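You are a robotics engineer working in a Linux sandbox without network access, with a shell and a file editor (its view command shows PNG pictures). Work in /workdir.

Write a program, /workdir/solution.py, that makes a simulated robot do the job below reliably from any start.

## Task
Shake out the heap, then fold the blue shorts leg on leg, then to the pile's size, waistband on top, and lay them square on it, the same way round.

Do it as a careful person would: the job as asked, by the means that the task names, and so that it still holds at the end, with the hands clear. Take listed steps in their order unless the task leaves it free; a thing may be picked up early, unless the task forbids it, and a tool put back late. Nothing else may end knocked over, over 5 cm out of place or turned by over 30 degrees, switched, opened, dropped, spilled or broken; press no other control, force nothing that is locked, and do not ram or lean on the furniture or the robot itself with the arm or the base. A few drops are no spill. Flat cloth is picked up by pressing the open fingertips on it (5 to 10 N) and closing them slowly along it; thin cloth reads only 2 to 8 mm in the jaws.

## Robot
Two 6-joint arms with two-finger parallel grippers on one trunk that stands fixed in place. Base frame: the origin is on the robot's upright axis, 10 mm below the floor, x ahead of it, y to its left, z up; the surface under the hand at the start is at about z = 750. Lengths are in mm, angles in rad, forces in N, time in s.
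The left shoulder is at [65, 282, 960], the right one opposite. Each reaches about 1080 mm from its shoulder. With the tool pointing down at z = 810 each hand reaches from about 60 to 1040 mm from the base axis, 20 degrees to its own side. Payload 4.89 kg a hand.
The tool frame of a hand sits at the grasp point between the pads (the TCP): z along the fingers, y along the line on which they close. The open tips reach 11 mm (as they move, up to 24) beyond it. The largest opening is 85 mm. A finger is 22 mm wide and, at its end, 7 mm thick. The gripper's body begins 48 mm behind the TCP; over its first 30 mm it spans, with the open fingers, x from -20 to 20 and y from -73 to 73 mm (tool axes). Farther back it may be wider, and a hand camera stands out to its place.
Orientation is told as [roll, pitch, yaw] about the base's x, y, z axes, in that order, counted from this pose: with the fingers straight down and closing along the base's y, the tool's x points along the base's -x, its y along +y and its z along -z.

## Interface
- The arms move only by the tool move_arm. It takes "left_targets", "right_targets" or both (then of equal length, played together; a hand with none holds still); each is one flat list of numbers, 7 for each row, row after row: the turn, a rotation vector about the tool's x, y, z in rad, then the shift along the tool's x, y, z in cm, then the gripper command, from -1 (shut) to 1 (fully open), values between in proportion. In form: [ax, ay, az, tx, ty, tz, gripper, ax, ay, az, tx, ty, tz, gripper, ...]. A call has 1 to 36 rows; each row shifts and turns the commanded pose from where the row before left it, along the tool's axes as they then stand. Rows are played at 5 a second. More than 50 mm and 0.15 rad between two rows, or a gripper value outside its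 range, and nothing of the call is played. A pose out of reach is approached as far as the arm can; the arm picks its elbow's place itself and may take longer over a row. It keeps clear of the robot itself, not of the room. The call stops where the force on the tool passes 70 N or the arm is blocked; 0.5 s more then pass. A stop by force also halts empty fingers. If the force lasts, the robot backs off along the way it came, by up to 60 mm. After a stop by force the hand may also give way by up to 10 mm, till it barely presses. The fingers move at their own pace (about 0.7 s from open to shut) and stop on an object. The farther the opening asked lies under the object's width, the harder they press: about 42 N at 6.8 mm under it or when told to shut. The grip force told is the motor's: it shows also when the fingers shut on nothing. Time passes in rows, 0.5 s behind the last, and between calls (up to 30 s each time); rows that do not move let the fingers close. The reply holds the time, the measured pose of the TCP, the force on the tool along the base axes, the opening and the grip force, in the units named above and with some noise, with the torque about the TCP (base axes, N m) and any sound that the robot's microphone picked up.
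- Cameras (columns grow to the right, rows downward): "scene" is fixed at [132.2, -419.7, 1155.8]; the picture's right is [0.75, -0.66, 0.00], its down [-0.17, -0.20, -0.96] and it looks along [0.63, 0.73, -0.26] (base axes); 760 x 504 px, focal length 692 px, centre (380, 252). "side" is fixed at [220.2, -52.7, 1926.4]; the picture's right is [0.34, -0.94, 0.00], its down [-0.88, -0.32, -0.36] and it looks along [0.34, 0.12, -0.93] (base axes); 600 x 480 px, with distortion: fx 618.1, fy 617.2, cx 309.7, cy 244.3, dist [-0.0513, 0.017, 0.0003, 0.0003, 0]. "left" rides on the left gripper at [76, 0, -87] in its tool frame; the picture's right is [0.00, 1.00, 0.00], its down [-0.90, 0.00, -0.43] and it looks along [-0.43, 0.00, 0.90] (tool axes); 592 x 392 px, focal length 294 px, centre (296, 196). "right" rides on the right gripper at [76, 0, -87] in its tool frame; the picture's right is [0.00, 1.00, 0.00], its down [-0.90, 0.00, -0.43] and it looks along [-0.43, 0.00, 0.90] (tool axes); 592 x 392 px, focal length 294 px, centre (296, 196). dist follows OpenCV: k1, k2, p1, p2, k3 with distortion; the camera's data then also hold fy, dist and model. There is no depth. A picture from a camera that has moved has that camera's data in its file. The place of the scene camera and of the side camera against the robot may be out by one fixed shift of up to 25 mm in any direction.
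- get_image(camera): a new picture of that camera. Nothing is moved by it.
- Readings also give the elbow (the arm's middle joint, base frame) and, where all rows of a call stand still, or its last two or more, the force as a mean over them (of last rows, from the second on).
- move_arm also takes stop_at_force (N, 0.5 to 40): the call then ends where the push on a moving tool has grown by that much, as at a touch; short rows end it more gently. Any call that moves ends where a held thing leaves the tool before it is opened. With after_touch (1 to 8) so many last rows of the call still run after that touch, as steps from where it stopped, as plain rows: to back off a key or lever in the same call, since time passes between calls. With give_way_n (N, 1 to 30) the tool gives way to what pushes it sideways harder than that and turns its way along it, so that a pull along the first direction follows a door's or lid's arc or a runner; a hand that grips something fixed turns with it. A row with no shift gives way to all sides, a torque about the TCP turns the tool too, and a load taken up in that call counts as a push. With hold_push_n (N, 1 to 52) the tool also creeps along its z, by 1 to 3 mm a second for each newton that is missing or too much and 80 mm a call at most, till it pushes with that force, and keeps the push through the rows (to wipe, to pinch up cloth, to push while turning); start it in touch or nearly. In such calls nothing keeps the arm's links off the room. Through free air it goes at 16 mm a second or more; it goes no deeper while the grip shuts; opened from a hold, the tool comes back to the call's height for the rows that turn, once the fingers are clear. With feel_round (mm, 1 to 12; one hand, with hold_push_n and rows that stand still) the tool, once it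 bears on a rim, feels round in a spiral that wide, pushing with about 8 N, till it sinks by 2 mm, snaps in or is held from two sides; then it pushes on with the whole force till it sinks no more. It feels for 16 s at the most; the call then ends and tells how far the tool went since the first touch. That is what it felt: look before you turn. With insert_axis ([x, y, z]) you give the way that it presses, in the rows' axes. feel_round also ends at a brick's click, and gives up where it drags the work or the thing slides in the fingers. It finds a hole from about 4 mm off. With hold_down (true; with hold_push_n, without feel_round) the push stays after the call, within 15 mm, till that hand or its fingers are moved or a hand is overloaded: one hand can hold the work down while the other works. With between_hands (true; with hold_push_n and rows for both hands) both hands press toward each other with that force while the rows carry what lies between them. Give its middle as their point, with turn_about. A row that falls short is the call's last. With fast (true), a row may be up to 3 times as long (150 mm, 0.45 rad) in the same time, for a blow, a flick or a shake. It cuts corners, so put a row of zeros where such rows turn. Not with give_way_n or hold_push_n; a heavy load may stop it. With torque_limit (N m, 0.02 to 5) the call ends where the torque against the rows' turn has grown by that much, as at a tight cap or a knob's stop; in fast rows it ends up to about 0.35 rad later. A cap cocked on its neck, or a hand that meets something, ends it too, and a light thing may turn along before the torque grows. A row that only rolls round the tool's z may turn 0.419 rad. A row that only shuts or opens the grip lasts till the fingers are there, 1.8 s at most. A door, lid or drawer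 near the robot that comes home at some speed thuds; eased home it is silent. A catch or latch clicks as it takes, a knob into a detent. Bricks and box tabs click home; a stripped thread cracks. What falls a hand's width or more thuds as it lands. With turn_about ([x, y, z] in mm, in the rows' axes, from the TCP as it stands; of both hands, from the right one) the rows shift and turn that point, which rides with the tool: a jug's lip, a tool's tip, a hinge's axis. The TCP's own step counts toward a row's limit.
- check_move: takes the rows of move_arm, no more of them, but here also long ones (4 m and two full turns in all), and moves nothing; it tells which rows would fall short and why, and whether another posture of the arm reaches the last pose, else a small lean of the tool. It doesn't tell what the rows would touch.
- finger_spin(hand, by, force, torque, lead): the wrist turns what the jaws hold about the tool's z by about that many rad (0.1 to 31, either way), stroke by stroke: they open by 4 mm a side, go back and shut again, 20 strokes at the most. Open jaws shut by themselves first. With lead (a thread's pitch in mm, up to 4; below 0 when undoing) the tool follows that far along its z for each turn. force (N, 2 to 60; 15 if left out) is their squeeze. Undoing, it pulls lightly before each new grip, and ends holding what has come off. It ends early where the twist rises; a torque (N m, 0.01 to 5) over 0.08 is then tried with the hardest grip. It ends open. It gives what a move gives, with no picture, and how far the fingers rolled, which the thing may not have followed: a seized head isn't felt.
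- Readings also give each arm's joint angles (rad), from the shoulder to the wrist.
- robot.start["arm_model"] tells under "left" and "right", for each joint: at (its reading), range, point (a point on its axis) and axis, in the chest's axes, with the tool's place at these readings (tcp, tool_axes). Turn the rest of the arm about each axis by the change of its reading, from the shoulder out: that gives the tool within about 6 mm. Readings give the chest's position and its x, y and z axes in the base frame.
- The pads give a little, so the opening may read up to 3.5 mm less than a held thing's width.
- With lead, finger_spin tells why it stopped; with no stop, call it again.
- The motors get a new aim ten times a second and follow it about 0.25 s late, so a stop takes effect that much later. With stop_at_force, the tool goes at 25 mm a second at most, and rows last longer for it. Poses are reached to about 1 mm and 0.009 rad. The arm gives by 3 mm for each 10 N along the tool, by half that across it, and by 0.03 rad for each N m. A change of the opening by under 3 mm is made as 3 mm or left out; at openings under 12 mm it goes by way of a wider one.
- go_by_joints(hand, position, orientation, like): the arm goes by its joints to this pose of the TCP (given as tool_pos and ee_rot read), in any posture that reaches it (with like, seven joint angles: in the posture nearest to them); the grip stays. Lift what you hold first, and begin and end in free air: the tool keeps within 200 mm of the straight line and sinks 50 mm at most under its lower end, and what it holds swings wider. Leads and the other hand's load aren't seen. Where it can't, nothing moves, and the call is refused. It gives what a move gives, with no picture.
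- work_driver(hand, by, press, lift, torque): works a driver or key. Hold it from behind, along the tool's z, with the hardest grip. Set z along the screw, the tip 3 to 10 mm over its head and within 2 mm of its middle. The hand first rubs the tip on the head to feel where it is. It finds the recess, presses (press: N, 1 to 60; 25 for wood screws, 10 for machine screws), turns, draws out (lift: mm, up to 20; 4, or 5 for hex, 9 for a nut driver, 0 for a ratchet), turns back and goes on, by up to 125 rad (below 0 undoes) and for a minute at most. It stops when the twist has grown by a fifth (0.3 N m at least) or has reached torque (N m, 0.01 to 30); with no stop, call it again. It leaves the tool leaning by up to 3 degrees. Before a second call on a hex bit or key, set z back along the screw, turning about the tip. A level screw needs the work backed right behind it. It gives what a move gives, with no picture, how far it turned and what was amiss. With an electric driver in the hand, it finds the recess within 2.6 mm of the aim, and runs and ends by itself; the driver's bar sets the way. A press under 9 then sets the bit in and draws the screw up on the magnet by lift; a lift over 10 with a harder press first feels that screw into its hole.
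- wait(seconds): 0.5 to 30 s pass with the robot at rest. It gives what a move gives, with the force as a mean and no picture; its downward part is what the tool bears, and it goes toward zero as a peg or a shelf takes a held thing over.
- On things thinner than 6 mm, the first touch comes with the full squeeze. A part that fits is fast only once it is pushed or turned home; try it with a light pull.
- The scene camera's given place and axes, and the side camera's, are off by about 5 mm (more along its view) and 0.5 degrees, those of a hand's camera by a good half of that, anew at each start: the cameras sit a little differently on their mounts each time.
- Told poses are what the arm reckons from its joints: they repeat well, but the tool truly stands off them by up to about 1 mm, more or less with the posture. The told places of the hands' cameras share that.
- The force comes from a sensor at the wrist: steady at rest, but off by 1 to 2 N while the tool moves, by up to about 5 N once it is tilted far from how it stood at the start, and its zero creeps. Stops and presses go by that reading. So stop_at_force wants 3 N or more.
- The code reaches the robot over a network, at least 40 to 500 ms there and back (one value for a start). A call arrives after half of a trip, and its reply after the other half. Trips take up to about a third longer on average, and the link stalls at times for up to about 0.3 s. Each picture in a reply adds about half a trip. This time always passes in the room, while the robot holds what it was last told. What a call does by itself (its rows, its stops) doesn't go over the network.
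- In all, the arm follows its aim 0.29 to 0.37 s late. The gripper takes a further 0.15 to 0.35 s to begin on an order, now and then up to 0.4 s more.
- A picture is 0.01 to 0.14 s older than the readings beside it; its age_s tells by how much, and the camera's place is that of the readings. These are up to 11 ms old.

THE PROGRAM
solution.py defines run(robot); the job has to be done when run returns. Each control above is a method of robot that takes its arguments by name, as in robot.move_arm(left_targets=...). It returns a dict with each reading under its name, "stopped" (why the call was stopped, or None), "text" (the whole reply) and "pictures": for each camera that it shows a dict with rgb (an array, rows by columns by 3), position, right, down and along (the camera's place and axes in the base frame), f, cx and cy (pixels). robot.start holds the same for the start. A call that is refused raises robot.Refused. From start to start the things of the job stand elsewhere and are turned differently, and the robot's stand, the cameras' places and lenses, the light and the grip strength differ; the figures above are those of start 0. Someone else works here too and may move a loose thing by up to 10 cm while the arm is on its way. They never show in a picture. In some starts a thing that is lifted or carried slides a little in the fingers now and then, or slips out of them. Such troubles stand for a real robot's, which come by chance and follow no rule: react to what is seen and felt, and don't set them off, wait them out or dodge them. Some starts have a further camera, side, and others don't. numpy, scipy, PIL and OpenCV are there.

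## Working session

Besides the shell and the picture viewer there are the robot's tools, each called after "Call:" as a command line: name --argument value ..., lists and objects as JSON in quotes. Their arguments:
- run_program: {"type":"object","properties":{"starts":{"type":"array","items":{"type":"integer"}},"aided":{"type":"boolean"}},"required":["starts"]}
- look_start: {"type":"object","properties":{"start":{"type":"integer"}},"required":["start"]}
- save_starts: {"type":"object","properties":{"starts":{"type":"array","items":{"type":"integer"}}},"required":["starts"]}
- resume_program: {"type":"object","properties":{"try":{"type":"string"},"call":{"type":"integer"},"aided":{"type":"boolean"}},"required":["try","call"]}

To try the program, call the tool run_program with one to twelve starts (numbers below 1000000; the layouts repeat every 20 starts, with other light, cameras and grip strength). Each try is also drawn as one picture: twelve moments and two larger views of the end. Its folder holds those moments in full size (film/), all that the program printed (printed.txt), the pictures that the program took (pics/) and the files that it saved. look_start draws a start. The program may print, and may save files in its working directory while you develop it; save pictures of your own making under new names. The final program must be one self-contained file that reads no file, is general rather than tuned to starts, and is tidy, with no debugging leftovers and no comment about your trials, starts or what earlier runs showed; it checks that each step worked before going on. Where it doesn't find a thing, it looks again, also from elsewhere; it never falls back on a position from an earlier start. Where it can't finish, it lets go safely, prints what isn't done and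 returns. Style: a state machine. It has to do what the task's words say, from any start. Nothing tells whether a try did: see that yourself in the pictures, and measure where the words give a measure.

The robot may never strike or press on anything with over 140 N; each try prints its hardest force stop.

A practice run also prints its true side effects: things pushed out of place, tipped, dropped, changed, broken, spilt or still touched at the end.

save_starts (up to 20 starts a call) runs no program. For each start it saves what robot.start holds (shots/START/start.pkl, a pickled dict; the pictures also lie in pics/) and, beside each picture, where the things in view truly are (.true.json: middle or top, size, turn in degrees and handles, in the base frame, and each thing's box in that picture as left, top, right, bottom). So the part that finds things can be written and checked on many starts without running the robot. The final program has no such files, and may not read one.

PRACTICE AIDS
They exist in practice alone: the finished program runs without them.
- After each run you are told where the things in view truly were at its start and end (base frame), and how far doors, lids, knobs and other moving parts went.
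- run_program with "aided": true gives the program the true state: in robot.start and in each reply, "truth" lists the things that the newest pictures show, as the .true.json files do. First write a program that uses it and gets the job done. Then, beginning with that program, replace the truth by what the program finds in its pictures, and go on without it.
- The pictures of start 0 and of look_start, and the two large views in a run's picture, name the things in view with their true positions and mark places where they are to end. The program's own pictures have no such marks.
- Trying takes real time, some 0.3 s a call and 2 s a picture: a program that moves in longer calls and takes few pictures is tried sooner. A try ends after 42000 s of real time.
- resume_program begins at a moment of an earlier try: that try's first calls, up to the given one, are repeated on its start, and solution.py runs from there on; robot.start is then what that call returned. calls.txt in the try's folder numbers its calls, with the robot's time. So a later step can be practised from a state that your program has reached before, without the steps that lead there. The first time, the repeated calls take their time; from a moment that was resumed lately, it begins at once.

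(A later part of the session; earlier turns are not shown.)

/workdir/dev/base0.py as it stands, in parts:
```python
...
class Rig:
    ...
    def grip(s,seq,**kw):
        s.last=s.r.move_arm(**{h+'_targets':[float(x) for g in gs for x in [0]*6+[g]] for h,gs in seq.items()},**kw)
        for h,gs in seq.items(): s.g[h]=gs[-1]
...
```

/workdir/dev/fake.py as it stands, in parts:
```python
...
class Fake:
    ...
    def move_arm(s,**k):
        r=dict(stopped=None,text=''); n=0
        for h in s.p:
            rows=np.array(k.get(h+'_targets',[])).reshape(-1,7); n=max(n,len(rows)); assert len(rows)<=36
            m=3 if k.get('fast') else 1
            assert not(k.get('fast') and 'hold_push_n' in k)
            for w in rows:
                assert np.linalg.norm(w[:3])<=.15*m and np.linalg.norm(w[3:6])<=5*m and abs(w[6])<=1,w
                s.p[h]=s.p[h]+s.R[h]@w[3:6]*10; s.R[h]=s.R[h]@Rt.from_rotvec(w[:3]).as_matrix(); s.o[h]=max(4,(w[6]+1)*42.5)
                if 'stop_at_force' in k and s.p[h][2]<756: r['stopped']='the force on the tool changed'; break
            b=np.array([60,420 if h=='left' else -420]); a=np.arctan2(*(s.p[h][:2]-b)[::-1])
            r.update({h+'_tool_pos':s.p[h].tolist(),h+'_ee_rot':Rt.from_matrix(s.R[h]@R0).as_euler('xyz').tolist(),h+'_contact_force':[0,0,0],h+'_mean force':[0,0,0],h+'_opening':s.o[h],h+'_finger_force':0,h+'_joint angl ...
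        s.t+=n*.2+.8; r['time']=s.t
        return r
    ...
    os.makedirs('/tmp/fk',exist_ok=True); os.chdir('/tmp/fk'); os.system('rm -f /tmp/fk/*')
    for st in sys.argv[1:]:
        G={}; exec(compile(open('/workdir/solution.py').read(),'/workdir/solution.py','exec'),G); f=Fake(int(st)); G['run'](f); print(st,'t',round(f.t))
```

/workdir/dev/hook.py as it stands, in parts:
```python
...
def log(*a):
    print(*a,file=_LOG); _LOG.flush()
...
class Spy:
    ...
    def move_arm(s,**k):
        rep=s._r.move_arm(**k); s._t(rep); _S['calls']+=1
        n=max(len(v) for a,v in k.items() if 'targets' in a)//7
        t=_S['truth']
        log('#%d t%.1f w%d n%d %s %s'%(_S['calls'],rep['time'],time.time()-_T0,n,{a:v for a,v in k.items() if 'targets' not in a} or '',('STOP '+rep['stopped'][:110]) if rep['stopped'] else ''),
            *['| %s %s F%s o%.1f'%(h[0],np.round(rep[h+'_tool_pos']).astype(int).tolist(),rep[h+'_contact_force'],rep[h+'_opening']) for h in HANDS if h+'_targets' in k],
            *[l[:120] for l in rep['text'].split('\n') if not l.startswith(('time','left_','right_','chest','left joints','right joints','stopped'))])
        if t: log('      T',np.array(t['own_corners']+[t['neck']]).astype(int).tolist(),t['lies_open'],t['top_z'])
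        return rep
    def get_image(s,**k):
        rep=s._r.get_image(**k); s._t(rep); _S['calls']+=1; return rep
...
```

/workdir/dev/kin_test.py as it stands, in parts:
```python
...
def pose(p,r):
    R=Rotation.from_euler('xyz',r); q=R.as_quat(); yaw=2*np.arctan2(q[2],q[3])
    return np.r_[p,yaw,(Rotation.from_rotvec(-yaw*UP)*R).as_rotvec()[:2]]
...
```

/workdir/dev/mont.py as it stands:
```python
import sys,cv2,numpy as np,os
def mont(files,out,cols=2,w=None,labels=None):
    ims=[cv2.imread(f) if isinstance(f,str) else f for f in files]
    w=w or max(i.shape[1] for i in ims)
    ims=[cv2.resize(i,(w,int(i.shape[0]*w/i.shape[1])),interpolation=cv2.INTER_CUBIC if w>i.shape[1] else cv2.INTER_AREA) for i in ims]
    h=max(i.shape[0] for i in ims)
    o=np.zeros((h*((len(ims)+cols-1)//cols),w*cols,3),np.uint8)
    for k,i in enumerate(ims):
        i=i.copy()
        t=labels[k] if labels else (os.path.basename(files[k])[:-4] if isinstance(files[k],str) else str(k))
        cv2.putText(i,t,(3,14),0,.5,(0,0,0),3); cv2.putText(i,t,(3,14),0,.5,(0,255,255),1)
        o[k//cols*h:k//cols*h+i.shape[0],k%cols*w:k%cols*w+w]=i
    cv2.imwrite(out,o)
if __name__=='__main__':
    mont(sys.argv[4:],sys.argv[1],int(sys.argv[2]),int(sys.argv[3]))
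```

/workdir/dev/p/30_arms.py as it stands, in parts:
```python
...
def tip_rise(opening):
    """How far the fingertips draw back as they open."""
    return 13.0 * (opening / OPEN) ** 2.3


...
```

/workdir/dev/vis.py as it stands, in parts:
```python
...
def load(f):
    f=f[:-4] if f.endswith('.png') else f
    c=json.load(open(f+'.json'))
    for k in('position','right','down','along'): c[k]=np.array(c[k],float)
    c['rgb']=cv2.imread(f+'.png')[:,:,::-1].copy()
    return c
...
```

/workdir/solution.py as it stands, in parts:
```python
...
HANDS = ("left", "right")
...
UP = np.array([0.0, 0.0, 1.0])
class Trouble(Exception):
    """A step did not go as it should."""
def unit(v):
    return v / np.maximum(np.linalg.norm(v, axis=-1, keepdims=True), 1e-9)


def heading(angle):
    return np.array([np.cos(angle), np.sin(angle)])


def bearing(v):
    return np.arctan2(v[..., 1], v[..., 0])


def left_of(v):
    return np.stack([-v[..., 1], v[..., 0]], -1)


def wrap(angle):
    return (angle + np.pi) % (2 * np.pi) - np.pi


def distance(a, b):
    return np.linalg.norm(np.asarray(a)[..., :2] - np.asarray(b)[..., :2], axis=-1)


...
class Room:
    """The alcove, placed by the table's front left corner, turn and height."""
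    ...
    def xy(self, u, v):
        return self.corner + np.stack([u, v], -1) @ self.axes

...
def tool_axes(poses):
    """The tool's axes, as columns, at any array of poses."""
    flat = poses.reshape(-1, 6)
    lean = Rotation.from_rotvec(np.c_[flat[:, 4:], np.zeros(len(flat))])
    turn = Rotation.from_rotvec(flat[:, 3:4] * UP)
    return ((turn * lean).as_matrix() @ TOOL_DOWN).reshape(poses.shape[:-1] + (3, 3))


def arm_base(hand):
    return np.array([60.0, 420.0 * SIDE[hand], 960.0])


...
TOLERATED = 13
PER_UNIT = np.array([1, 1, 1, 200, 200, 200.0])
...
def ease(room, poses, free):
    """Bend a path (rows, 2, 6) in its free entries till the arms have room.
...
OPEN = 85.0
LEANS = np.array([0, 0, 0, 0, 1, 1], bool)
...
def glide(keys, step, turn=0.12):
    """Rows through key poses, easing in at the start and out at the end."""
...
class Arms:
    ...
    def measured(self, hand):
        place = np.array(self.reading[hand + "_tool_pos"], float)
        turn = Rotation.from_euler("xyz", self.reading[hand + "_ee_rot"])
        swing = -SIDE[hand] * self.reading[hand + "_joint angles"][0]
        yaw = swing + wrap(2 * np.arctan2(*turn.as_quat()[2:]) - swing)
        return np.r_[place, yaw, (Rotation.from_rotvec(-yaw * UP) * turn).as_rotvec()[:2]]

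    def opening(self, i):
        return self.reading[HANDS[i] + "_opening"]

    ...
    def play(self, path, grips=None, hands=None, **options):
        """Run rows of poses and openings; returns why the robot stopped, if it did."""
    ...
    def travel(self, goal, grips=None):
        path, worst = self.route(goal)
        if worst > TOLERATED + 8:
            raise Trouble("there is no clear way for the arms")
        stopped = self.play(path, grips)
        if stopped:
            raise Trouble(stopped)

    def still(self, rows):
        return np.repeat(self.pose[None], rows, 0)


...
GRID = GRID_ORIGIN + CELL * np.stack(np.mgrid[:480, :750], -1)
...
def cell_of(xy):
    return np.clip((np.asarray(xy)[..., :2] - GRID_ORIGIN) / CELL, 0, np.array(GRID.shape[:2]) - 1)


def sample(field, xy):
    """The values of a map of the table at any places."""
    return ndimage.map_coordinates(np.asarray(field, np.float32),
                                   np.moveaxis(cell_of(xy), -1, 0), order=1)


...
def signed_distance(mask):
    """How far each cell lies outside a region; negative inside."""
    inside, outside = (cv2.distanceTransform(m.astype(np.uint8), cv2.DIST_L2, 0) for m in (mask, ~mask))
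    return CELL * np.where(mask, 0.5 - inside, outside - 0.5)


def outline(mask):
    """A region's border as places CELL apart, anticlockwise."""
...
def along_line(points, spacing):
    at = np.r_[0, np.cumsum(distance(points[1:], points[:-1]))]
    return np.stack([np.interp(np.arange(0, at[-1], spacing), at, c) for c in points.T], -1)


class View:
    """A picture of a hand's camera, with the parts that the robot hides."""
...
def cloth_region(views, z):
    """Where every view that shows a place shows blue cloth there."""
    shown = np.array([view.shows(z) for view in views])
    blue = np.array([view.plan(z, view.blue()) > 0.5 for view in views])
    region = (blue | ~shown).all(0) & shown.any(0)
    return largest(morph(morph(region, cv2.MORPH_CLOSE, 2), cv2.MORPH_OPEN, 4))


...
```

View /workdir/v/a.jpg

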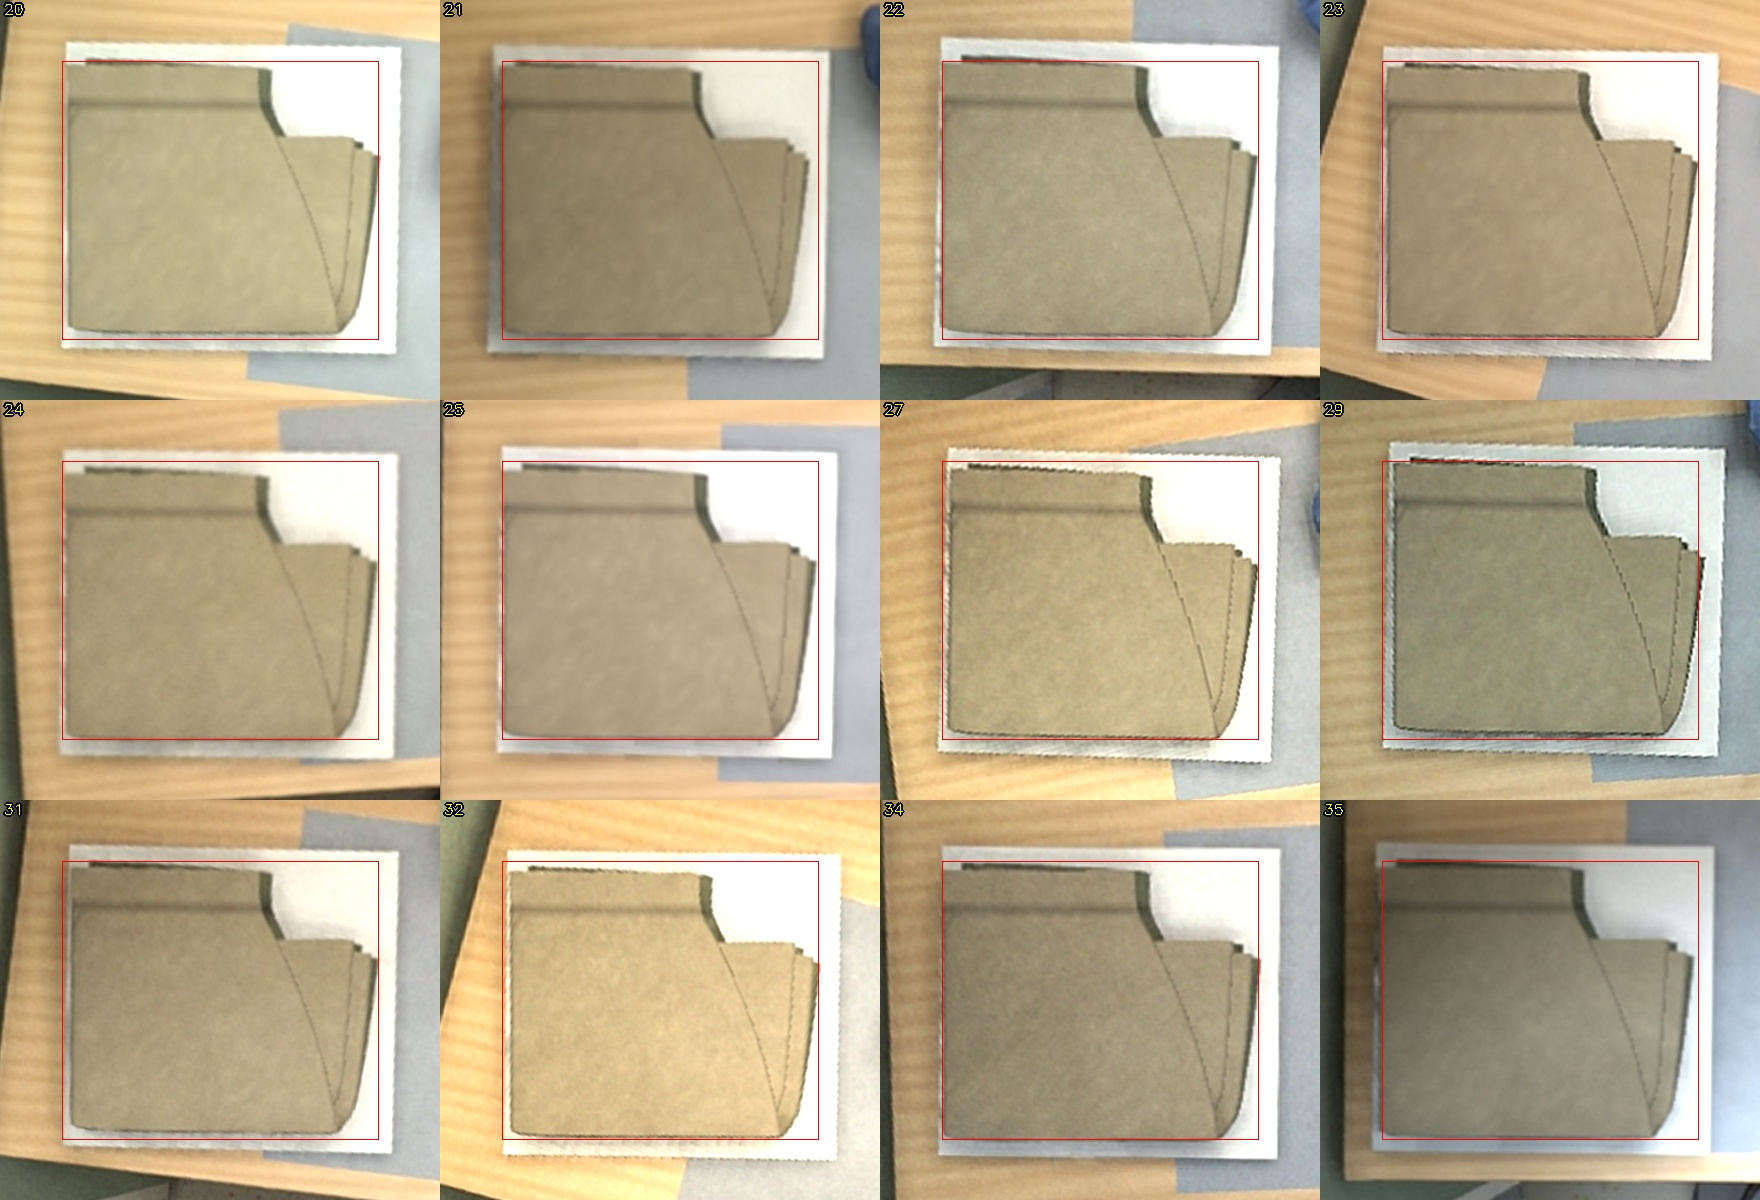

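```bash
cd /workdir/dev; cat > p/50_hands.py <<'EOF'
# ----------------------------------------------------------- handling cloth

LOOKOUT = np.array([[420, 170, 1355, 0, 0, 0.05], [420, -170, 1355, 0, 0, 0.05]], float)
PARKED = np.array([[330, 260, 1180, 0, 0, 0], [330, -280, 1180, 0, 0, 0]], float)
PRESS = 7.0


def waypoint(xy, height, across, lean=(0, 0)):
    """A place and height over the table, the line the jaws close on, and whither the wrist leans."""
    return np.r_[xy[:2], height, bearing(across), lean]


class Handler(Arms):
    """Looks at the table, and pinches, carries and lets go of cloth."""

    def views(self, hands=HANDS):
        poses = np.array([self.measured(hand) for hand in HANDS])
        return [View(self.robot.get_image(camera=hand)["pictures"][hand], hand, poses) for hand in hands]

    def look(self, poses=LOOKOUT):
        if np.abs((poses - self.pose) * PER_UNIT).max() > 5 or self.grip.min() < OPEN - 2:
            self.travel(ease(self.room, poses[None], True)[0][0], (OPEN, OPEN))
        return self.views()

    def touch(self, i, xy):
        """The height of the bare table at a place, by touch."""
        goal = self.pose.copy()
        goal[i] = [*xy, self.room.z + 22, 0, 0, 0]
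        self.travel(goal, (OPEN, OPEN))
        low = goal.copy()
        low[i, 2] -= 70
        if not self.play(glide([goal, low], 4), stop_at_force=4):
            raise Trouble("the table was not felt")
        self.play(self.still(2), hands=[i])
        z = self.measured(HANDS[i])[2] + tip_rise(OPEN)
        self.play(glide([self.pose, goal], 40))
        return z

    def plan(self, tracks, choices=None):
        """Share out one or two tracks of waypoints, which begin on the cloth, among the hands.

        Returns the hands in the tracks' order, and key poses for both arms.
        """
        best = None
        for hands in choices or itertools.permutations((0, 1), len(tracks)):
            for flips in itertools.product((0, np.pi), repeat=len(tracks)):
                keys = np.tile(PARKED, (len(tracks[0]), 1, 1))
                free = np.ones(keys.shape, bool)
                for i, flip, track in zip(hands, flips, map(np.array, tracks)):
                    yaw = np.unwrap(track[:, 3]) - np.pi / 2 + flip
                    swing = bearing(track - np.r_[arm_base(HANDS[i]), 0, 0, 0]).mean()
                    yaw += swing + wrap(yaw.mean() - swing) - yaw.mean()
                    lean = [[-way @ left_of(heading(a)), way @ heading(a)] for a, way in zip(yaw, track[:, 4:])]
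                    keys[:, i] = np.c_[track[:, :2], track[:, 2] + self.room.z, yaw, lean]
                    free[:, i], free[0, i, 4] = LEANS, False
                eased, worst = ease(self.room, keys, free)
                bend = np.abs(eased - keys)[:, list(hands), 4:]
                effort = worst / 10 + bend[0].max() + bend.max() + 0.1 * (keys[0, :, 3] ** 2).sum()
                if worst < TOLERATED and bend[0].max() < 0.8 and (best is None or effort < best[0]):
                    best = effort, list(hands), eased
        if best is None:
            raise Trouble("the arms have no room for the move")
        return best[1:]

    def set_down(self, hands, stance, width, hover=90):
        """Bring the fingertips, opened so wide, down on the places of a stance."""
        low = stance.copy()
        low[hands, :3] += tip_rise(width) * tool_axes(stance[hands])[..., 2]
        low[hands, 2] += 11 * np.abs(np.sin(stance[hands, 5]))
        high, free, grips = low.copy(), np.ones((2, 6), bool), self.grip.copy()
        high[hands, 2] += hover
        free[hands], grips[hands] = LEANS, width
        self.travel(ease(self.room, high[None], free)[0][0], grips)
        low = np.where(free[:, :1], self.pose, low)
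        near = low + (self.pose - low) * 20 / hover
        self.play(np.r_[glide([self.pose, near], 45), glide([near, low], 20)], hands=hands)

    def pinch(self, hands, stance, width, hover=90, press=PRESS):
        """Press the fingertips on the cloth and close them along it."""
        self.set_down(hands, stance, width, hover)
        shares = np.array([1, 1, 0.75, 0.5, 0.25, 0])
        grips = np.tile(self.grip, (len(shares), 1))
        grips[:, hands] *= shares[:, None]
        self.play(self.still(len(shares)), grips, hands, hold_push_n=press)
        return self.holds(hands)

    def holds(self, hands):
        return all(self.opening(i) > 1.2 for i in hands)

    def carry(self, hands, keys, step=48, turn=0.14, **options):
        """Take held cloth through key poses; the hands lean and the idle arm gives way as needed."""
        path = np.concatenate([self.pose[None], glide([self.pose, *keys], step, turn)])
        free = np.ones(path.shape, bool)
        free[:, hands] = LEANS
        free[0] = False
        path, worst = ease(self.room, path, free)
        if worst > TOLERATED + 8:
            raise Trouble("there is no room to carry the shorts")
        return self.play(path[1:], **options)

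    def shake(self, hands, stroke=90, times=2):
        drop = np.zeros((2, 6))
        drop[hands, 2] = -stroke
        return self.play(self.pose + np.array([1, 1, 0, 0] * times)[:, None, None] * drop, fast=True)

    def let_go(self, hands, width=40.0, away=(0.0, 0.0)):
        """Open the jaws, draw them off the cloth by a level step, and rise."""
        grips, off = self.grip.copy(), self.pose.copy()
        grips[hands] = width
        self.play(self.still(1), grips)
        off[hands, :2] += away
        clear = off.copy()
        clear[hands, 2] += 90
        self.carry(hands, [off, clear], 30)


EOF
cat > p/45_shape.py <<'EOF'
# ------------------------------------------------------- the shorts' pattern

# Half of the flat shorts as (down from the waist, out from the middle).
HALF = np.array([[0, 0], [0, 185], [45, 190], [115, 223], [165, 245], [215, 258], [315, 277],
                 [468, 301], [465, 47], [305, 18], [282, 0]], float)
WHOLE = np.r_[HALF, HALF[-2:0:-1] * (1, -1)]


class Frame:
    """Where a pattern lies: its origin, and the direction from the hems to the waist."""

    def __init__(self, x, y, angle):
        self.origin, self.angle = np.array([x, y]), angle
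        self.up = heading(angle)
        self.right = -left_of(self.up)

    def at(self, points):
        return self.origin + np.asarray(points) @ [-self.up, self.right]

    def own(self, xy):
        return (xy - self.origin) @ np.transpose([-self.up, self.right])


def filled(polygon):
    mask = np.zeros(GRID.shape[:2], np.uint8)
    return cv2.fillPoly(mask, [np.round(cell_of(polygon))[:, ::-1].astype(np.int32)], 1) > 0


def fit_pattern(pattern, region, angles):
    """Lay a pattern on a region: its frame and the share of its border that agrees."""
    border = along_line(np.r_[pattern, pattern[:1]], 10)
    gap = signed_distance(region)
    middle = Frame(*GRID[240, 375], 0)
    centre = middle.own(GRID[filled(middle.at(pattern))].mean(0))
    best = None
    for angle in angles:
        x = np.r_[GRID[region].mean(0) - Frame(0, 0, angle).at(centre), angle]
        for slack in (25, 6):
            found = optimize.least_squares(lambda p: sample(gap, Frame(*p).at(border)), x, loss="cauchy",
                                           f_scale=slack, x_scale=(1, 1, 0.004), max_nfev=25,
                                           jac=lambda p: np.transpose([
                                               (sample(gap, Frame(*p + step).at(border))
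                                                - sample(gap, Frame(*p - step).at(border))) / (2 * step.sum())
                                               for step in np.diag([2, 2, 0.008])]))
            x = found.x
        share = np.mean(np.exp(-(found.fun / 15) ** 2))
        if best is None or share > best[1]:
            best = Frame(*x), share
    return best


EOF
cat > e2.py <<'EOF'
def resumed(robot,corner,yaw,z):
    H=Handler(robot); H.room=Room(corner,yaw,z); return H
def nearest_tip(ring,p,out):
    near=ring[distance(ring,p)<90]
    return near[np.argmax(near@out)]
def fold1(H,m):
    R=H.room; F,sh=fit_pattern(WHOLE,m,[R.yaw]); ring=outline(m); log('FIT',F.origin,F.angle,sh)
    tracks=[]
    for (s,w),ins in (((468,301),-30),((0,185),35)):
        a=F.own(nearest_tip(ring,F.at((s,-w)),-F.right+np.sign(ins)*F.up)); log('corner',a)
        w0=a[1]+10; w1=-a[1]-22; s=s+ins
        t=np.linspace(0,np.pi,9); r=(w1-w0)/2
        tracks.append([waypoint(F.at((s,w0+r*(1-np.cos(k)))),10+4*k+.62*r*np.sin(k),F.right,F.right*.5*(k/np.pi)**2) for k in t])
    hands,keys=H.plan(tracks); log('FOLD1',hands,keys[0],keys[-1])
    H.pinch(hands,keys[0],50)
    H.carry(hands,keys[1:5],40); H.robot.get_image(camera='scene')
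    H.carry(hands,keys[5:],40); H.views(); H.let_go(hands,30,35*F.right)
def fold2(H,m,G,h):
    R=H.room; F,sh=fit_pattern(HALF,m,[R.yaw]); log('FIT',F.origin,F.angle,sh)
    tracks=[]
    for w in (45,232):
        tracks.append([waypoint(F.at((275,w)),14,F.up),waypoint(F.at((250,w)),150,F.up),waypoint(F.at((200,w)),350,F.up),
            waypoint(G.at((10,w)),h+310,G.up),waypoint(G.at((10,w)),h+265,G.up),waypoint(G.at((110,w)),h+165,G.up),waypoint(G.at((200,w)),h+80,G.up,-.3*G.up),waypoint(G.at((255,w)),h+16,G.up,-.6*G.up)])
    hands,keys=H.plan(tracks,[(0,1)]); log('FOLD2',hands,keys[0],keys[-1])
    H.pinch(hands,keys[0],75); H.views()
    H.carry(hands,keys[1:3],40); H.robot.get_image(camera='scene')
    H.carry(hands,keys[3:4],40); H.robot.get_image(camera='scene'); H.views()
    H.carry(hands,keys[4:],25); H.robot.get_image(camera='scene'); H.let_go(hands,45,-30*G.up)
@guarded
def run(robot):
    H=resumed(robot,(206.92,572.37),.08,739.2); R=H.room
    fold1(H,cloth_region(H.look(),R.z+5))
    a=np.radians(-3); G=Frame(*(np.array([454,342])+137*heading(a)+154*left_of(heading(a))),a)
    fold2(H,cloth_region(H.look(),R.z+8),G,42)
    H.look(); robot.get_image(camera='scene')
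EOF
python3 - <<'EOF'
s=open('hook.py').read()
s=s.replace("""('STOP '+rep['stopped'][:110])""","""('STOP '+rep['stopped'][:70])""").replace("if t: log('      T'","if t and t!=_S.get('was'): _S['was']=t; log('      T'")
open('hook.py','w').write(s)
s=open('fake.py').read()
s=s.replace("if 'stop_at_force' in k and s.p[h][2]<756","if 'stop_at_force' in k and s.p[h][2]<756")
s=s.replace("""    for st in sys.argv[1:]:
        G={};""","""    looks=[a for a in sys.argv[1:] if a.endswith('pkl')]
    def pics(s,camera):
        import cv2
        if s.p['left'][2]>1300 and s.o['left']>80 and camera=='left': s.k=getattr(s,'k',-1)+1
        d=pickle.load(open('/workdir/'+looks[min(max(getattr(s,'k',0),0),len(looks)-1)],'rb')); v=d['views'][camera=='right']; v['rgb']=cv2.imdecode(v['png'],1); return v
    for st in [a for a in sys.argv[1:] if a.isdigit()]:
        G={};""").replace("f=Fake(int(st))","f=Fake(int(st),pics if looks else None)")
open('fake.py','w').write(s)
EOF
cd ..; cat > dev/mk.sh <<'EOF'
cd /workdir; cat dev/p/*.py dev/hook.py $(for e in "$@"; do echo dev/$e.py; done) > solution.py
EOF
sh dev/mk.sh e2; python3 dev/fake.py 28 runs/004_start28/look06.pkl; cut -c1-200 /tmp/fk/log.txt
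```

```text
28 t 45
#1 t2.6 w0 n9 {'fast': True}  | l [422, 169, 1380] F[0, 0, 0] o85.0 | r [421, -171, 1379] F[0, 0, 0] o85.0 
      T [[598, 28, 735], [614, -88, 735], [723, -91, 738], [736, 58, 736], [674, -52, 735]] 0.18 855.0
LOOK 1 call 3
FIT [ 875.82 -121.14] 0.0876983925169328 0.8203896
corner [ 453.85 -261.94]
corner [  22.87 -181.99]
FOLD1 [0, 1] [[417.44  91.47 749.2    0.09   0.     0.01]
 [825.89  47.12 749.2    0.09   0.    -0.14]] [[ 460.52 -398.53  761.77    0.09   -0.07   -0.06]
 [ 854.97 -283.58  761.77    0.09    0.2    -0.18]]
#4 t5.6 w0 n11 {'fast': True}  | l [418, 91, 860] F[0, 0, 0] o50.0 | r [822, 47, 861] F[0, 0, 0] o50.0 
#5 t7.6 w0 n6   | l [418, 91, 770] F[0, 0, 0] o50.0 | r [822, 47, 771] F[0, 0, 0] o50.0 
#6 t9.6 w0 n6 {'hold_push_n': 7.0}  | l [418, 91, 770] F[0, 0, 0] o4.0 | r [822, 47, 771] F[0, 0, 0] o4.0 
#7 t12.4 w0 n10   | l [439, -150, 932] F[0, 0, 0] o4.0 | r [836, -119, 882] F[0, 0, 0] o4.0 
#9 t15.0 w0 n9   | l [459, -397, 786] F[0, 0, 0] o4.0 | r [851, -289, 785] F[0, 0, 0] o4.0 
LOOK 2 call 11
#12 t16.0 w0 n1   | l [459, -397, 786] F[0, 0, 0] o30.0 | r [851, -289, 785] F[0, 0, 0] o30.0 
#13 t18.0 w0 n6   | l [460, -428, 875] F[0, 0, 0] o30.0 | r [854, -320, 875] F[0, 0, 0] o30.0 
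#14 t21.2 w0 n12 {'fast': True}  | l [421, 170, 1379] F[0, 0, 0] o85.0 | r [421, -170, 1379] F[0, 0, 0] o85.0 
LOOK 3 call 16
FIT [ 875.58 -113.8 ] 0.09575911656342324 0.75698864
FOLD2 [0, 1] [[ 606.14 -184.89  753.2    -1.48    0.     -0.08]
 [ 624.02 -371.03  753.2     1.67    0.      0.04]] [[341.87 457.03 797.2   -1.62  -0.03   0.18]
 [332.08 270.28 797.2    1.52  -0.42  -0.26]]
#17 t24.0 w1 n10 {'fast': True}  | l [606, -184, 858] F[0, 0, 0] o75.0 | r [624, -370, 858] F[0, 0, 0] o75.0 
#18 t26.0 w1 n6   | l [606, -184, 768] F[0, 0, 0] o75.0 | r [624, -370, 768] F[0, 0, 0] o75.0 
#19 t28.0 w1 n6 {'hold_push_n': 7.0}  | l [606, -184, 768] F[0, 0, 0] o4.0 | r [624, -370, 768] F[0, 0, 0] o4.0 
LOOK 4 call 21
#22 t30.8 w1 n10   | l [675, -176, 1112] F[0, 0, 0] o4.0 | r [694, -363, 1113] F[0, 0, 0] o4.0 
#24 t35.0 w1 n17   | l [584, 440, 1115] F[0, 0, 0] o4.0 | r [572, 255, 1115] F[0, 0, 0] o4.0 
LOOK 5 call 27
#28 t39.2 w1 n17   | l [343, 453, 821] F[0, 0, 0] o4.0 | r [322, 265, 818] F[0, 0, 0] o4.0 
#30 t40.2 w1 n1   | l [343, 453, 821] F[0, 0, 0] o45.0 | r [322, 265, 818] F[0, 0, 0] o45.0 
#31 t42.2 w1 n6   | l [314, 454, 911] F[0, 0, 0] o45.0 | r [293, 265, 909] F[0, 0, 0] o45.0 
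#32 t45.0 w1 n10 {'fast': True}  | l [421, 170, 1379] F[0, 0, 0] o85.0 | r [421, -170, 1379] F[0, 0, 0] o85.0 
LOOK 6 call 34
```

Call:
resume_program --try "004_start28" --call 60 --aided true

```text
start 28: the program ran to its end; ended at 201 s after 34 calls; force stops 0; side effects: none; picture: runs/005_start28/film.png
truly, at the start (base frame, mm): blue shorts middle [647.0, 21.0, 772.0], its own corners (two of the hem, then the upper outer ends) [[598.0, 28.0, 740.0], [614.0, -88.0, 740.0], [723.0, -91.0, 744.0], [736.0, 58.0, 742.0]], the middle of its top edge [674.0, -52.0, 741.0], 18% lying open; folded shorts middle [454.0, 342.0, 772.0], turned -93.0 degrees; folded shorts middle [448.0, 338.0, 756.0], turned -95.0 degrees; work board middle [459.0, 339.0, 744.0], turned -94.0 degrees; work board middle [868.0, 166.0, 1364.0], turned -85.0 degrees
truly, at the end (base frame, mm): blue shorts middle [433.0, 396.0, 795.0], its own corners (two of the hem, then the upper outer ends) [[410.0, 307.0, 787.0], [525.0, 370.0, 782.0], [599.0, 422.0, 802.0], [559.0, 312.0, 799.0]], the middle of its top edge [572.0, 476.0, 789.0], 29% lying open; work board middle [868.0, 166.0, 1364.0], turned -85.0 degrees
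truly, parts that move: letter box lock of flat 7 turns from 0 (shut) to 90 (open) degrees: 0 at the start, 0 to 0 on the way, 0 at the end; letter box door of flat 8 turns from 0 (shut) to 88 (open) degrees: 0 at the start, 0 to 0 on the way, 0 at the end; letter box door of flat 7 turns from 0 (shut) to 88 (open) degrees: 0 at the start, 0 to 0 on the way, 0 at the end; letter flap of flat 8 turns from 0 (shut) to 80 (open) degrees: -0 at the start, -0 to -0 on the way, -0 at the end; letter flap of flat 7 turns from 0 (shut) to 80 (open) degrees: -0 at the start, -0 to -0 on the way, -0 at the end; letter box door of flat 5 turns from 0 (shut) to 88 (open) degrees: 0 at the start, 0 to 0 on the way, 0 at the end; letter flap of flat 5 turns from 0 (shut) to 80 (open) degrees: -0 at the start, -0 to -0 on the way, -0 at the end
```

```bash
cd /workdir; cut -c1-200 runs/005_start28/log.txt; ls runs/005_start28/pics/*.png; python3 dev/mont.py v/b.jpg 4 500 $(ls runs/005_start28/pics/*.png | grep -v /000_ | tail -15)
```

```text
LOOK 1 call 2
FIT [ 876.16 -121.13] 0.08807627355396215 0.8146607
corner [ 452.6  -262.09]
corner [  26.22 -183.4 ]
FOLD1 [0, 1] [[417.68  91.45 749.2    0.09   0.     0.02]
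 [826.04  48.52 749.2    0.09   0.    -0.15]] [[ 460.98 -398.82  761.77    0.09   -0.06   -0.07]
 [ 855.49 -284.99  761.77    0.09    0.19   -0.19]]
#3 t146.8 w726 n11 {'fast': True}  | l [418, 92, 860] F[0.0, 0.4, -0.1] o50.3 | r [821, 47, 860] F[-0.1, -0.3, 0.6] o50.0
      T [[429, 104, 741], [434, -457, 741], [858, -291, 767], [836, 53, 757], [875, -105, 746]] 0.9 783.0
#4 t148.8 w732 n6   | l [418, 93, 770] F[0.0, 0.1, 0.3] o50.3 | r [822, 47, 772] F[-0.5, -1.0, 6.4] o50.3
      T [[429, 104, 740], [434, -457, 741], [858, -291, 767], [837, 52, 755], [875, -105, 746]] 0.9 773.0
#5 t154.4 w794 n6 {'hold_push_n': 7.0}  | l [418, 92, 766] F[0.3, -1.0, 6.9] o4.4 | r [823, 46, 769] F[-0.1, -1.2, 9.3] o5.2
      T [[431, 95, 740], [436, -456, 741], [859, -282, 767], [837, 47, 763], [873, -93, 745]] 0.88 780.0
#6 t157.3 w847 n10   | l [442, -150, 930] F[0.0, -0.1, -1.2] o4.1 | r [837, -119, 880] F[-0.8, 0.2, 0.0] o5.2
      T [[455, -151, 904], [436, -456, 741], [859, -282, 766], [851, -118, 874], [883, -109, 748]] 0.56 944.0
#8 t160.3 w902 n9   | l [461, -397, 784] F[0.1, 0.3, -0.4] o4.1 | r [852, -290, 782] F[-0.9, 0.0, 3.7] o5.2
      T [[476, -396, 759], [436, -456, 741], [863, -288, 748], [866, -288, 778], [881, -174, 752]] 0.43 799.0
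LOOK 2 call 10
#11 t162.4 w938 n1   | l [461, -397, 784] F[0.0, -0.7, -0.1] o30.0 | r [852, -289, 781] F[-0.6, -0.6, 0.8] o30.0
      T [[472, -389, 753], [437, -457, 741], [865, -284, 755], [863, -297, 786], [882, -165, 752]] 0.44 792.0
#12 t164.7 w966 n6   | l [463, -428, 873] F[-0.2, -0.7, -0.8] o30.0 | r [855, -322, 872] F[-0.5, -0.5, -0.3] o30.0
      T [[474, -400, 753], [438, -458, 741], [868, -286, 756], [871, -321, 770], [883, -165, 752]] 0.45 787.0
#13 t168.1 w975 n12 {'fast': True}  | l [425, 171, 1378] F[-0.2, -0.3, -0.1] o85.1 | r [426, -172, 1378] F[0.3, 0.4, 0.9] o85.1
LOOK 3 call 15
FIT [ 888.53 -139.52] 0.03092293502350061 0.7959794
FOLD2 [0, 1] [[ 615.06 -193.    753.2    -1.54    0.     -0.09]
 [ 620.84 -379.91  753.2     1.6     0.      0.07]] [[341.87 457.03 797.2   -1.62  -0.03   0.17]
 [332.08 270.28 797.2    1.52  -0.42  -0.26]]
#16 t171.8 w979 n10 {'fast': True}  | l [613, -190, 856] F[0.1, -0.5, 0.0] o75.1 | r [617, -378, 857] F[0.5, 0.1, 1.6] o75.1
#17 t173.9 w995 n6   | l [613, -189, 766] F[-0.1, -0.7, -0.1] o75.1 | r [617, -377, 767] F[0.6, -0.2, 1.3] o75.1
      T [[474, -400, 753], [438, -458, 741], [868, -286, 756], [871, -321, 770], [883, -165, 753]] 0.45 788.0
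#18 t179.5 w1119 n6 {'hold_push_n': 7.0}  | l [614, -190, 769] F[-0.6, -0.3, 7.2] o6.7 | r [618, -377, 770] F[1.6, 0.4, 7.6] o6.3
      T [[494, -384, 759], [442, -449, 741], [853, -281, 758], [840, -310, 783], [858, -164, 757]] 0.41 789.0
LOOK 4 call 20
#21 t183.0 w1186 n10   | l [682, -188, 1109] F[-0.4, -0.6, -3.5] o6.3 | r [691, -374, 1111] F[0.4, 0.5, -0.2] o5.2
      T [[660, -350, 948], [630, -284, 812], [709, -257, 830], [769, -306, 885], [724, -166, 851]] 0.1 1123.0
#23 t187.8 w1254 n18   | l [581, 441, 1113] F[0.4, 0.2, -3.0] o6.3 | r [575, 257, 1110] F[0.6, -1.0, -0.8] o5.2
      T [[549, 301, 950], [529, 370, 803], [609, 421, 825], [672, 329, 896], [637, 470, 861]] 0.12 1127.0
LOOK 5 call 26
#27 t193.0 w1332 n17   | l [341, 452, 822] F[3.5, -1.6, 4.7] o6.3 | r [321, 265, 819] F[-0.2, -1.2, 4.4] o4.8
      T [[410, 307, 787], [525, 369, 782], [600, 419, 802], [561, 308, 797], [579, 474, 790]] 0.28 843.0
#29 t195.5 w1373 n1   | l [341, 452, 822] F[0.1, 0.0, 0.0] o45.1 | r [322, 265, 819] F[-0.8, -0.8, 0.9] o45.1
      T [[410, 307, 787], [525, 369, 782], [601, 418, 801], [562, 309, 791], [580, 474, 789]] 0.28 842.0
#30 t197.6 w1399 n6   | l [312, 453, 910] F[0.8, 0.5, -0.5] o45.1 | r [292, 266, 909] F[-1.2, -0.4, 0.5] o44.8
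      T [[410, 307, 787], [525, 370, 782], [599, 422, 802], [559, 312, 799], [572, 476, 789]] 0.29 838.0
#31 t200.5 w1401 n10 {'fast': True}  | l [420, 169, 1377] F[-0.3, -0.5, -0.3] o85.1 | r [419, -170, 1379] F[0.6, 0.1, 0.7] o85.1
LOOK 6 call 33
runs/005_start28/pics/080_right.png
runs/005_start28/pics/081_left.png
runs/005_start28/pics/082_right.png
runs/005_start28/pics/089_scene.png
runs/005_start28/pics/091_left.png
runs/005_start28/pics/092_right.png
runs/005_start28/pics/097_left.png
runs/005_start28/pics/098_right.png
runs/005_start28/pics/103_left.png
runs/005_start28/pics/104_right.png
runs/005_start28/pics/106_scene.png
runs/005_start28/pics/108_scene.png
runs/005_start28/pics/109_left.png
runs/005_start28/pics/110_right.png
runs/005_start28/pics/112_scene.png
runs/005_start28/pics/116_left.png
runs/005_start28/pics/117_right.png
runs/005_start28/pics/118_scene.png
```

View /workdir/v/b.jpg

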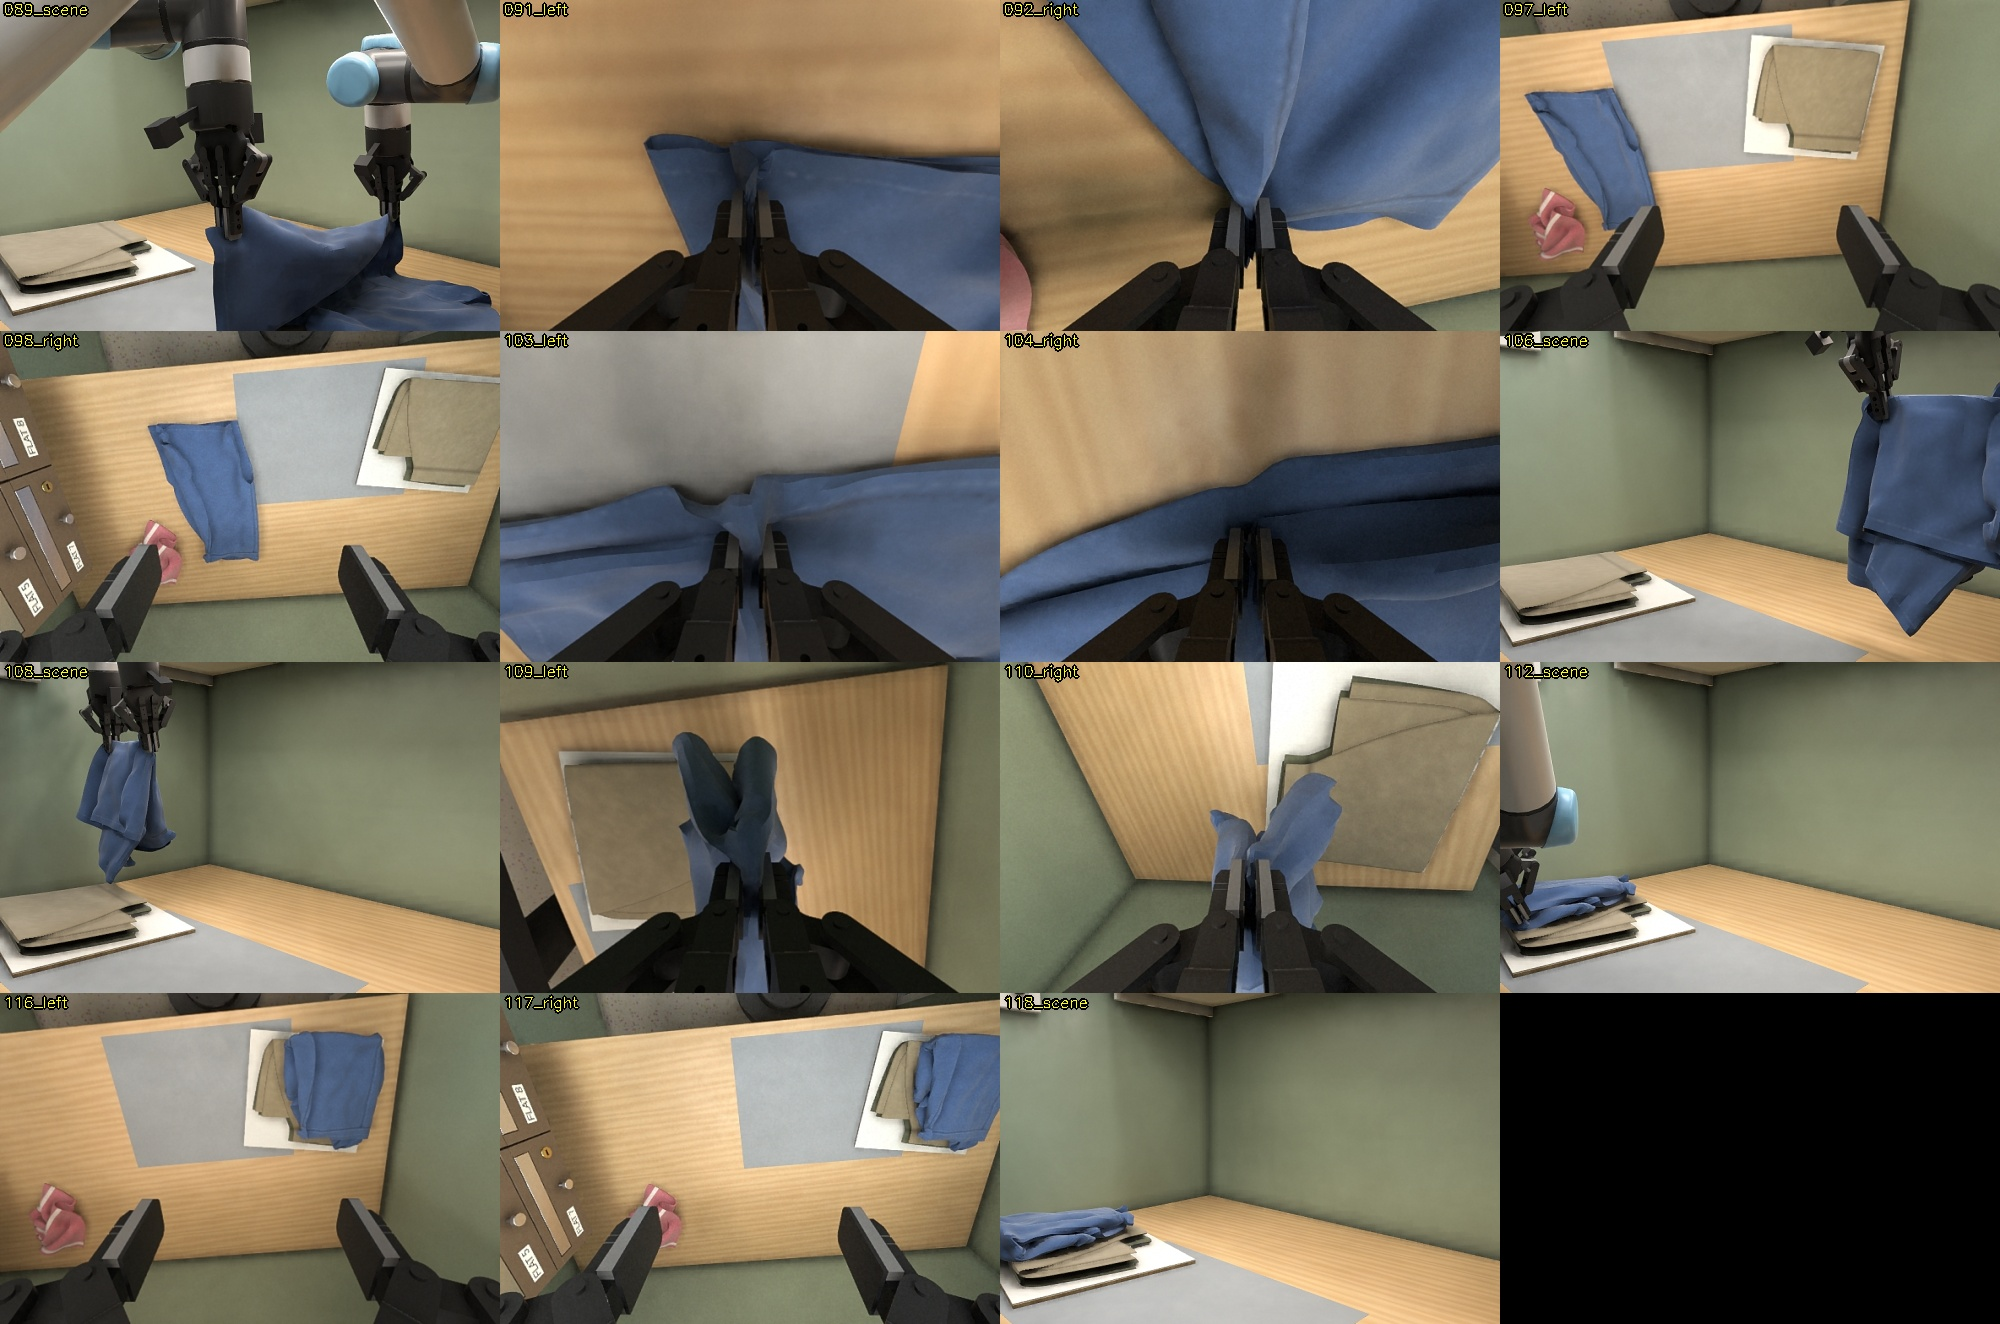

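```bash
cd /workdir/dev; cat > e3.py <<'EOF'
def resumed(robot,corner,yaw,z):
    H=Handler(robot); H.room=Room(corner,yaw,z); return H
def toe(pose,opening):
    "offset of the lowest fingertip corner from the pose's point"
    A=tool_axes(pose); c=A[:,1]*-np.sign(A[2,1])
    return c*(opening/2+7)-tip_rise(opening)*A[:,2]-11*abs(A[2,0])*UP
def fold2(H,m,G,h,var):
    R=H.room; F,sh=fit_pattern(HALF,m,[R.yaw]); log('FIT',F.origin,F.angle,sh)
    prof=[(F,275,14,0),(F,250,150,0),(F,200,350,0),(G,10,h+310,0),(G,10,h+265,0),(G,110,h+165,0),(G,200,h+80,.3),(G,255,h+16,.6)]
    top=lambda w:[waypoint(K.at((s,w)),z,K.up,-l*K.up) for K,s,z,l in prof]
    tilt=(0,.25,.7)[var]
    side=[waypoint(K.at((s,245 if j else 215)),z,K.right,K.right*(1.0 if j else tilt)) for j,(K,s,z,l) in enumerate(prof)]
    hands,keys=H.plan([top(30),top(200) if var==0 else side],[(0,1)]); log('FOLD2',hands,keys[0],keys[-1])
    if var==0: H.pinch(hands,keys[0],85,press=18)
    else:
        st=keys[0].copy(); W=80; edge=R.z-1
        ring=F.own(outline(m)); we=ring[abs(ring[:,0]-275)<10,1].max(); log('edge',we)
        def at(w,o):
            p=H.pose.copy(); p[1]=keys[0,1]; p[1,:3]=np.r_[F.at((275,w)),edge]-toe(p[1],o); return p
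        st[1]=at(we+22,W)[1]; st[1,2]+=25
        H.set_down(hands,st,W)
        H.play(glide([H.pose,at(we+22,W)],10),hands=[1]); H.views(['right'])
        if var==2:
            H.play(glide([H.pose,at(we-25,W)],10),hands=[1]); H.views(['right']); ws=np.linspace(we-25,we-45,7)[1:]
        else: ws=np.linspace(we+22,we-45,7)[1:]
        os_=np.linspace(W,5,7)[1:]
        H.play(np.array([at(w,o) for w,o in zip(ws,os_)])[:3],np.c_[[W]*6,os_][:3],[1]); H.views(['right'])
        H.play(np.array([at(w,o) for w,o in zip(ws,os_)])[3:],np.c_[[W]*6,os_*(os_>6)][3:],[1])
        H.play(H.still(6),np.c_[np.array([1,1,.75,.5,.25,0])*W,[0]*6],[0],hold_push_n=7)
        for k in keys[1:]: k[1,:2]+=unit(k[1,:2]-k[0,:2])*(we-50-245)
    H.views()
    H.carry(hands,keys[1:3],40); H.robot.get_image(camera='scene')
    H.carry(hands,keys[3:4],40); H.robot.get_image(camera='scene'); H.views()
    H.carry(hands,keys[4:],25); H.robot.get_image(camera='scene')
    if var==0: H.let_go(hands,45,-30*G.up)
    else: H.let_go(hands,30,np.array([-30*G.up,70*G.right]))
@guarded
def run(robot):
    var={'':0,'left':1,'right':2}[''.join(robot.start.get('pictures') or [])]; log('VAR',var,time.ctime())
    H=resumed(robot,(206.92,572.37),.08,739.2); R=H.room
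    a=np.radians(-3); G=Frame(*(np.array([454,342])+137*heading(a)+154*left_of(heading(a))),a)
    fold2(H,cloth_region(H.look(),R.z+8),G,42,var)
    H.look(); robot.get_image(camera='scene')
EOF
cd ..; sh dev/mk.sh e3; cp solution.py /tmp/s.py; for v in 0 1 2; do sed "s/^    var={.*; log('VAR'/    var=$v; log('VAR'/" /tmp/s.py > solution.py; python3 dev/fake.py 28 runs/005_start28/look03.pkl; done; cut -c1-200 /tmp/fk/log.txt; cp /tmp/s.py solution.py
```

```text
28 t 27
FOLD2',hands,keys[0],keys[-1])
               ~~~~~~^^^^^^^^^^^^^^^^^^^^^^^^^^^^^^^^^^^^^^^^^^^^^^^^
  File "/workdir/solution.py", line 553, in plan
    raise Trouble("the arms have no room for the move")
Trouble: the arms have no room for the move

28 t 3
FOLD2',hands,keys[0],keys[-1])
               ~~~~~~^^^^^^^^^^^^^^^^^^^^^^^^^^^^^^^^^^^^^^^^^^^^^^^^
  File "/workdir/solution.py", line 553, in plan
    raise Trouble("the arms have no room for the move")
Trouble: the arms have no room for the move

28 t 3
VAR 2 Mon Jan  4 00:12:49 2027
#1 t2.6 w0 n9 {'fast': True}  | l [422, 169, 1380] F[0, 0, 0] o85.0 | r [421, -171, 1379] F[0, 0, 0] o85.0 
      T [[598, 28, 735], [614, -88, 735], [723, -91, 738], [736, 58, 736], [674, -52, 735]] 0.18 855.0
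LOOK 1 call 3
FIT [ 888.48 -139.46] 0.031078285824088888 0.7977598
Traceback (most recent call last):
  File "/workdir/solution.py", line 643, in run
    try: fn(Spy(robot))
         ~~^^^^^^^^^^^^
  File "/workdir/solution.py", line 688, in run
    fold2(H,cloth_region(H.look(),R.z+8),G,42,var)
    ~~~~~^^^^^^^^^^^^^^^^^^^^^^^^^^^^^^^^^^^^^^^^^
  File "/workdir/solution.py", line 659, in fold2
    hands,keys=H.plan([top(30),top(200) if var==0 else side],[(0,1)]); log('FOLD2',hands,keys[0],keys[-1])
               ~~~~~~^^^^^^^^^^^^^^^^^^^^^^^^^^^^^^^^^^^^^^^^^^^^^^^^
  File "/workdir/solution.py", line 553, in plan
    raise Trouble("the arms have no room for the move")
Trouble: the arms have no room for the move
```

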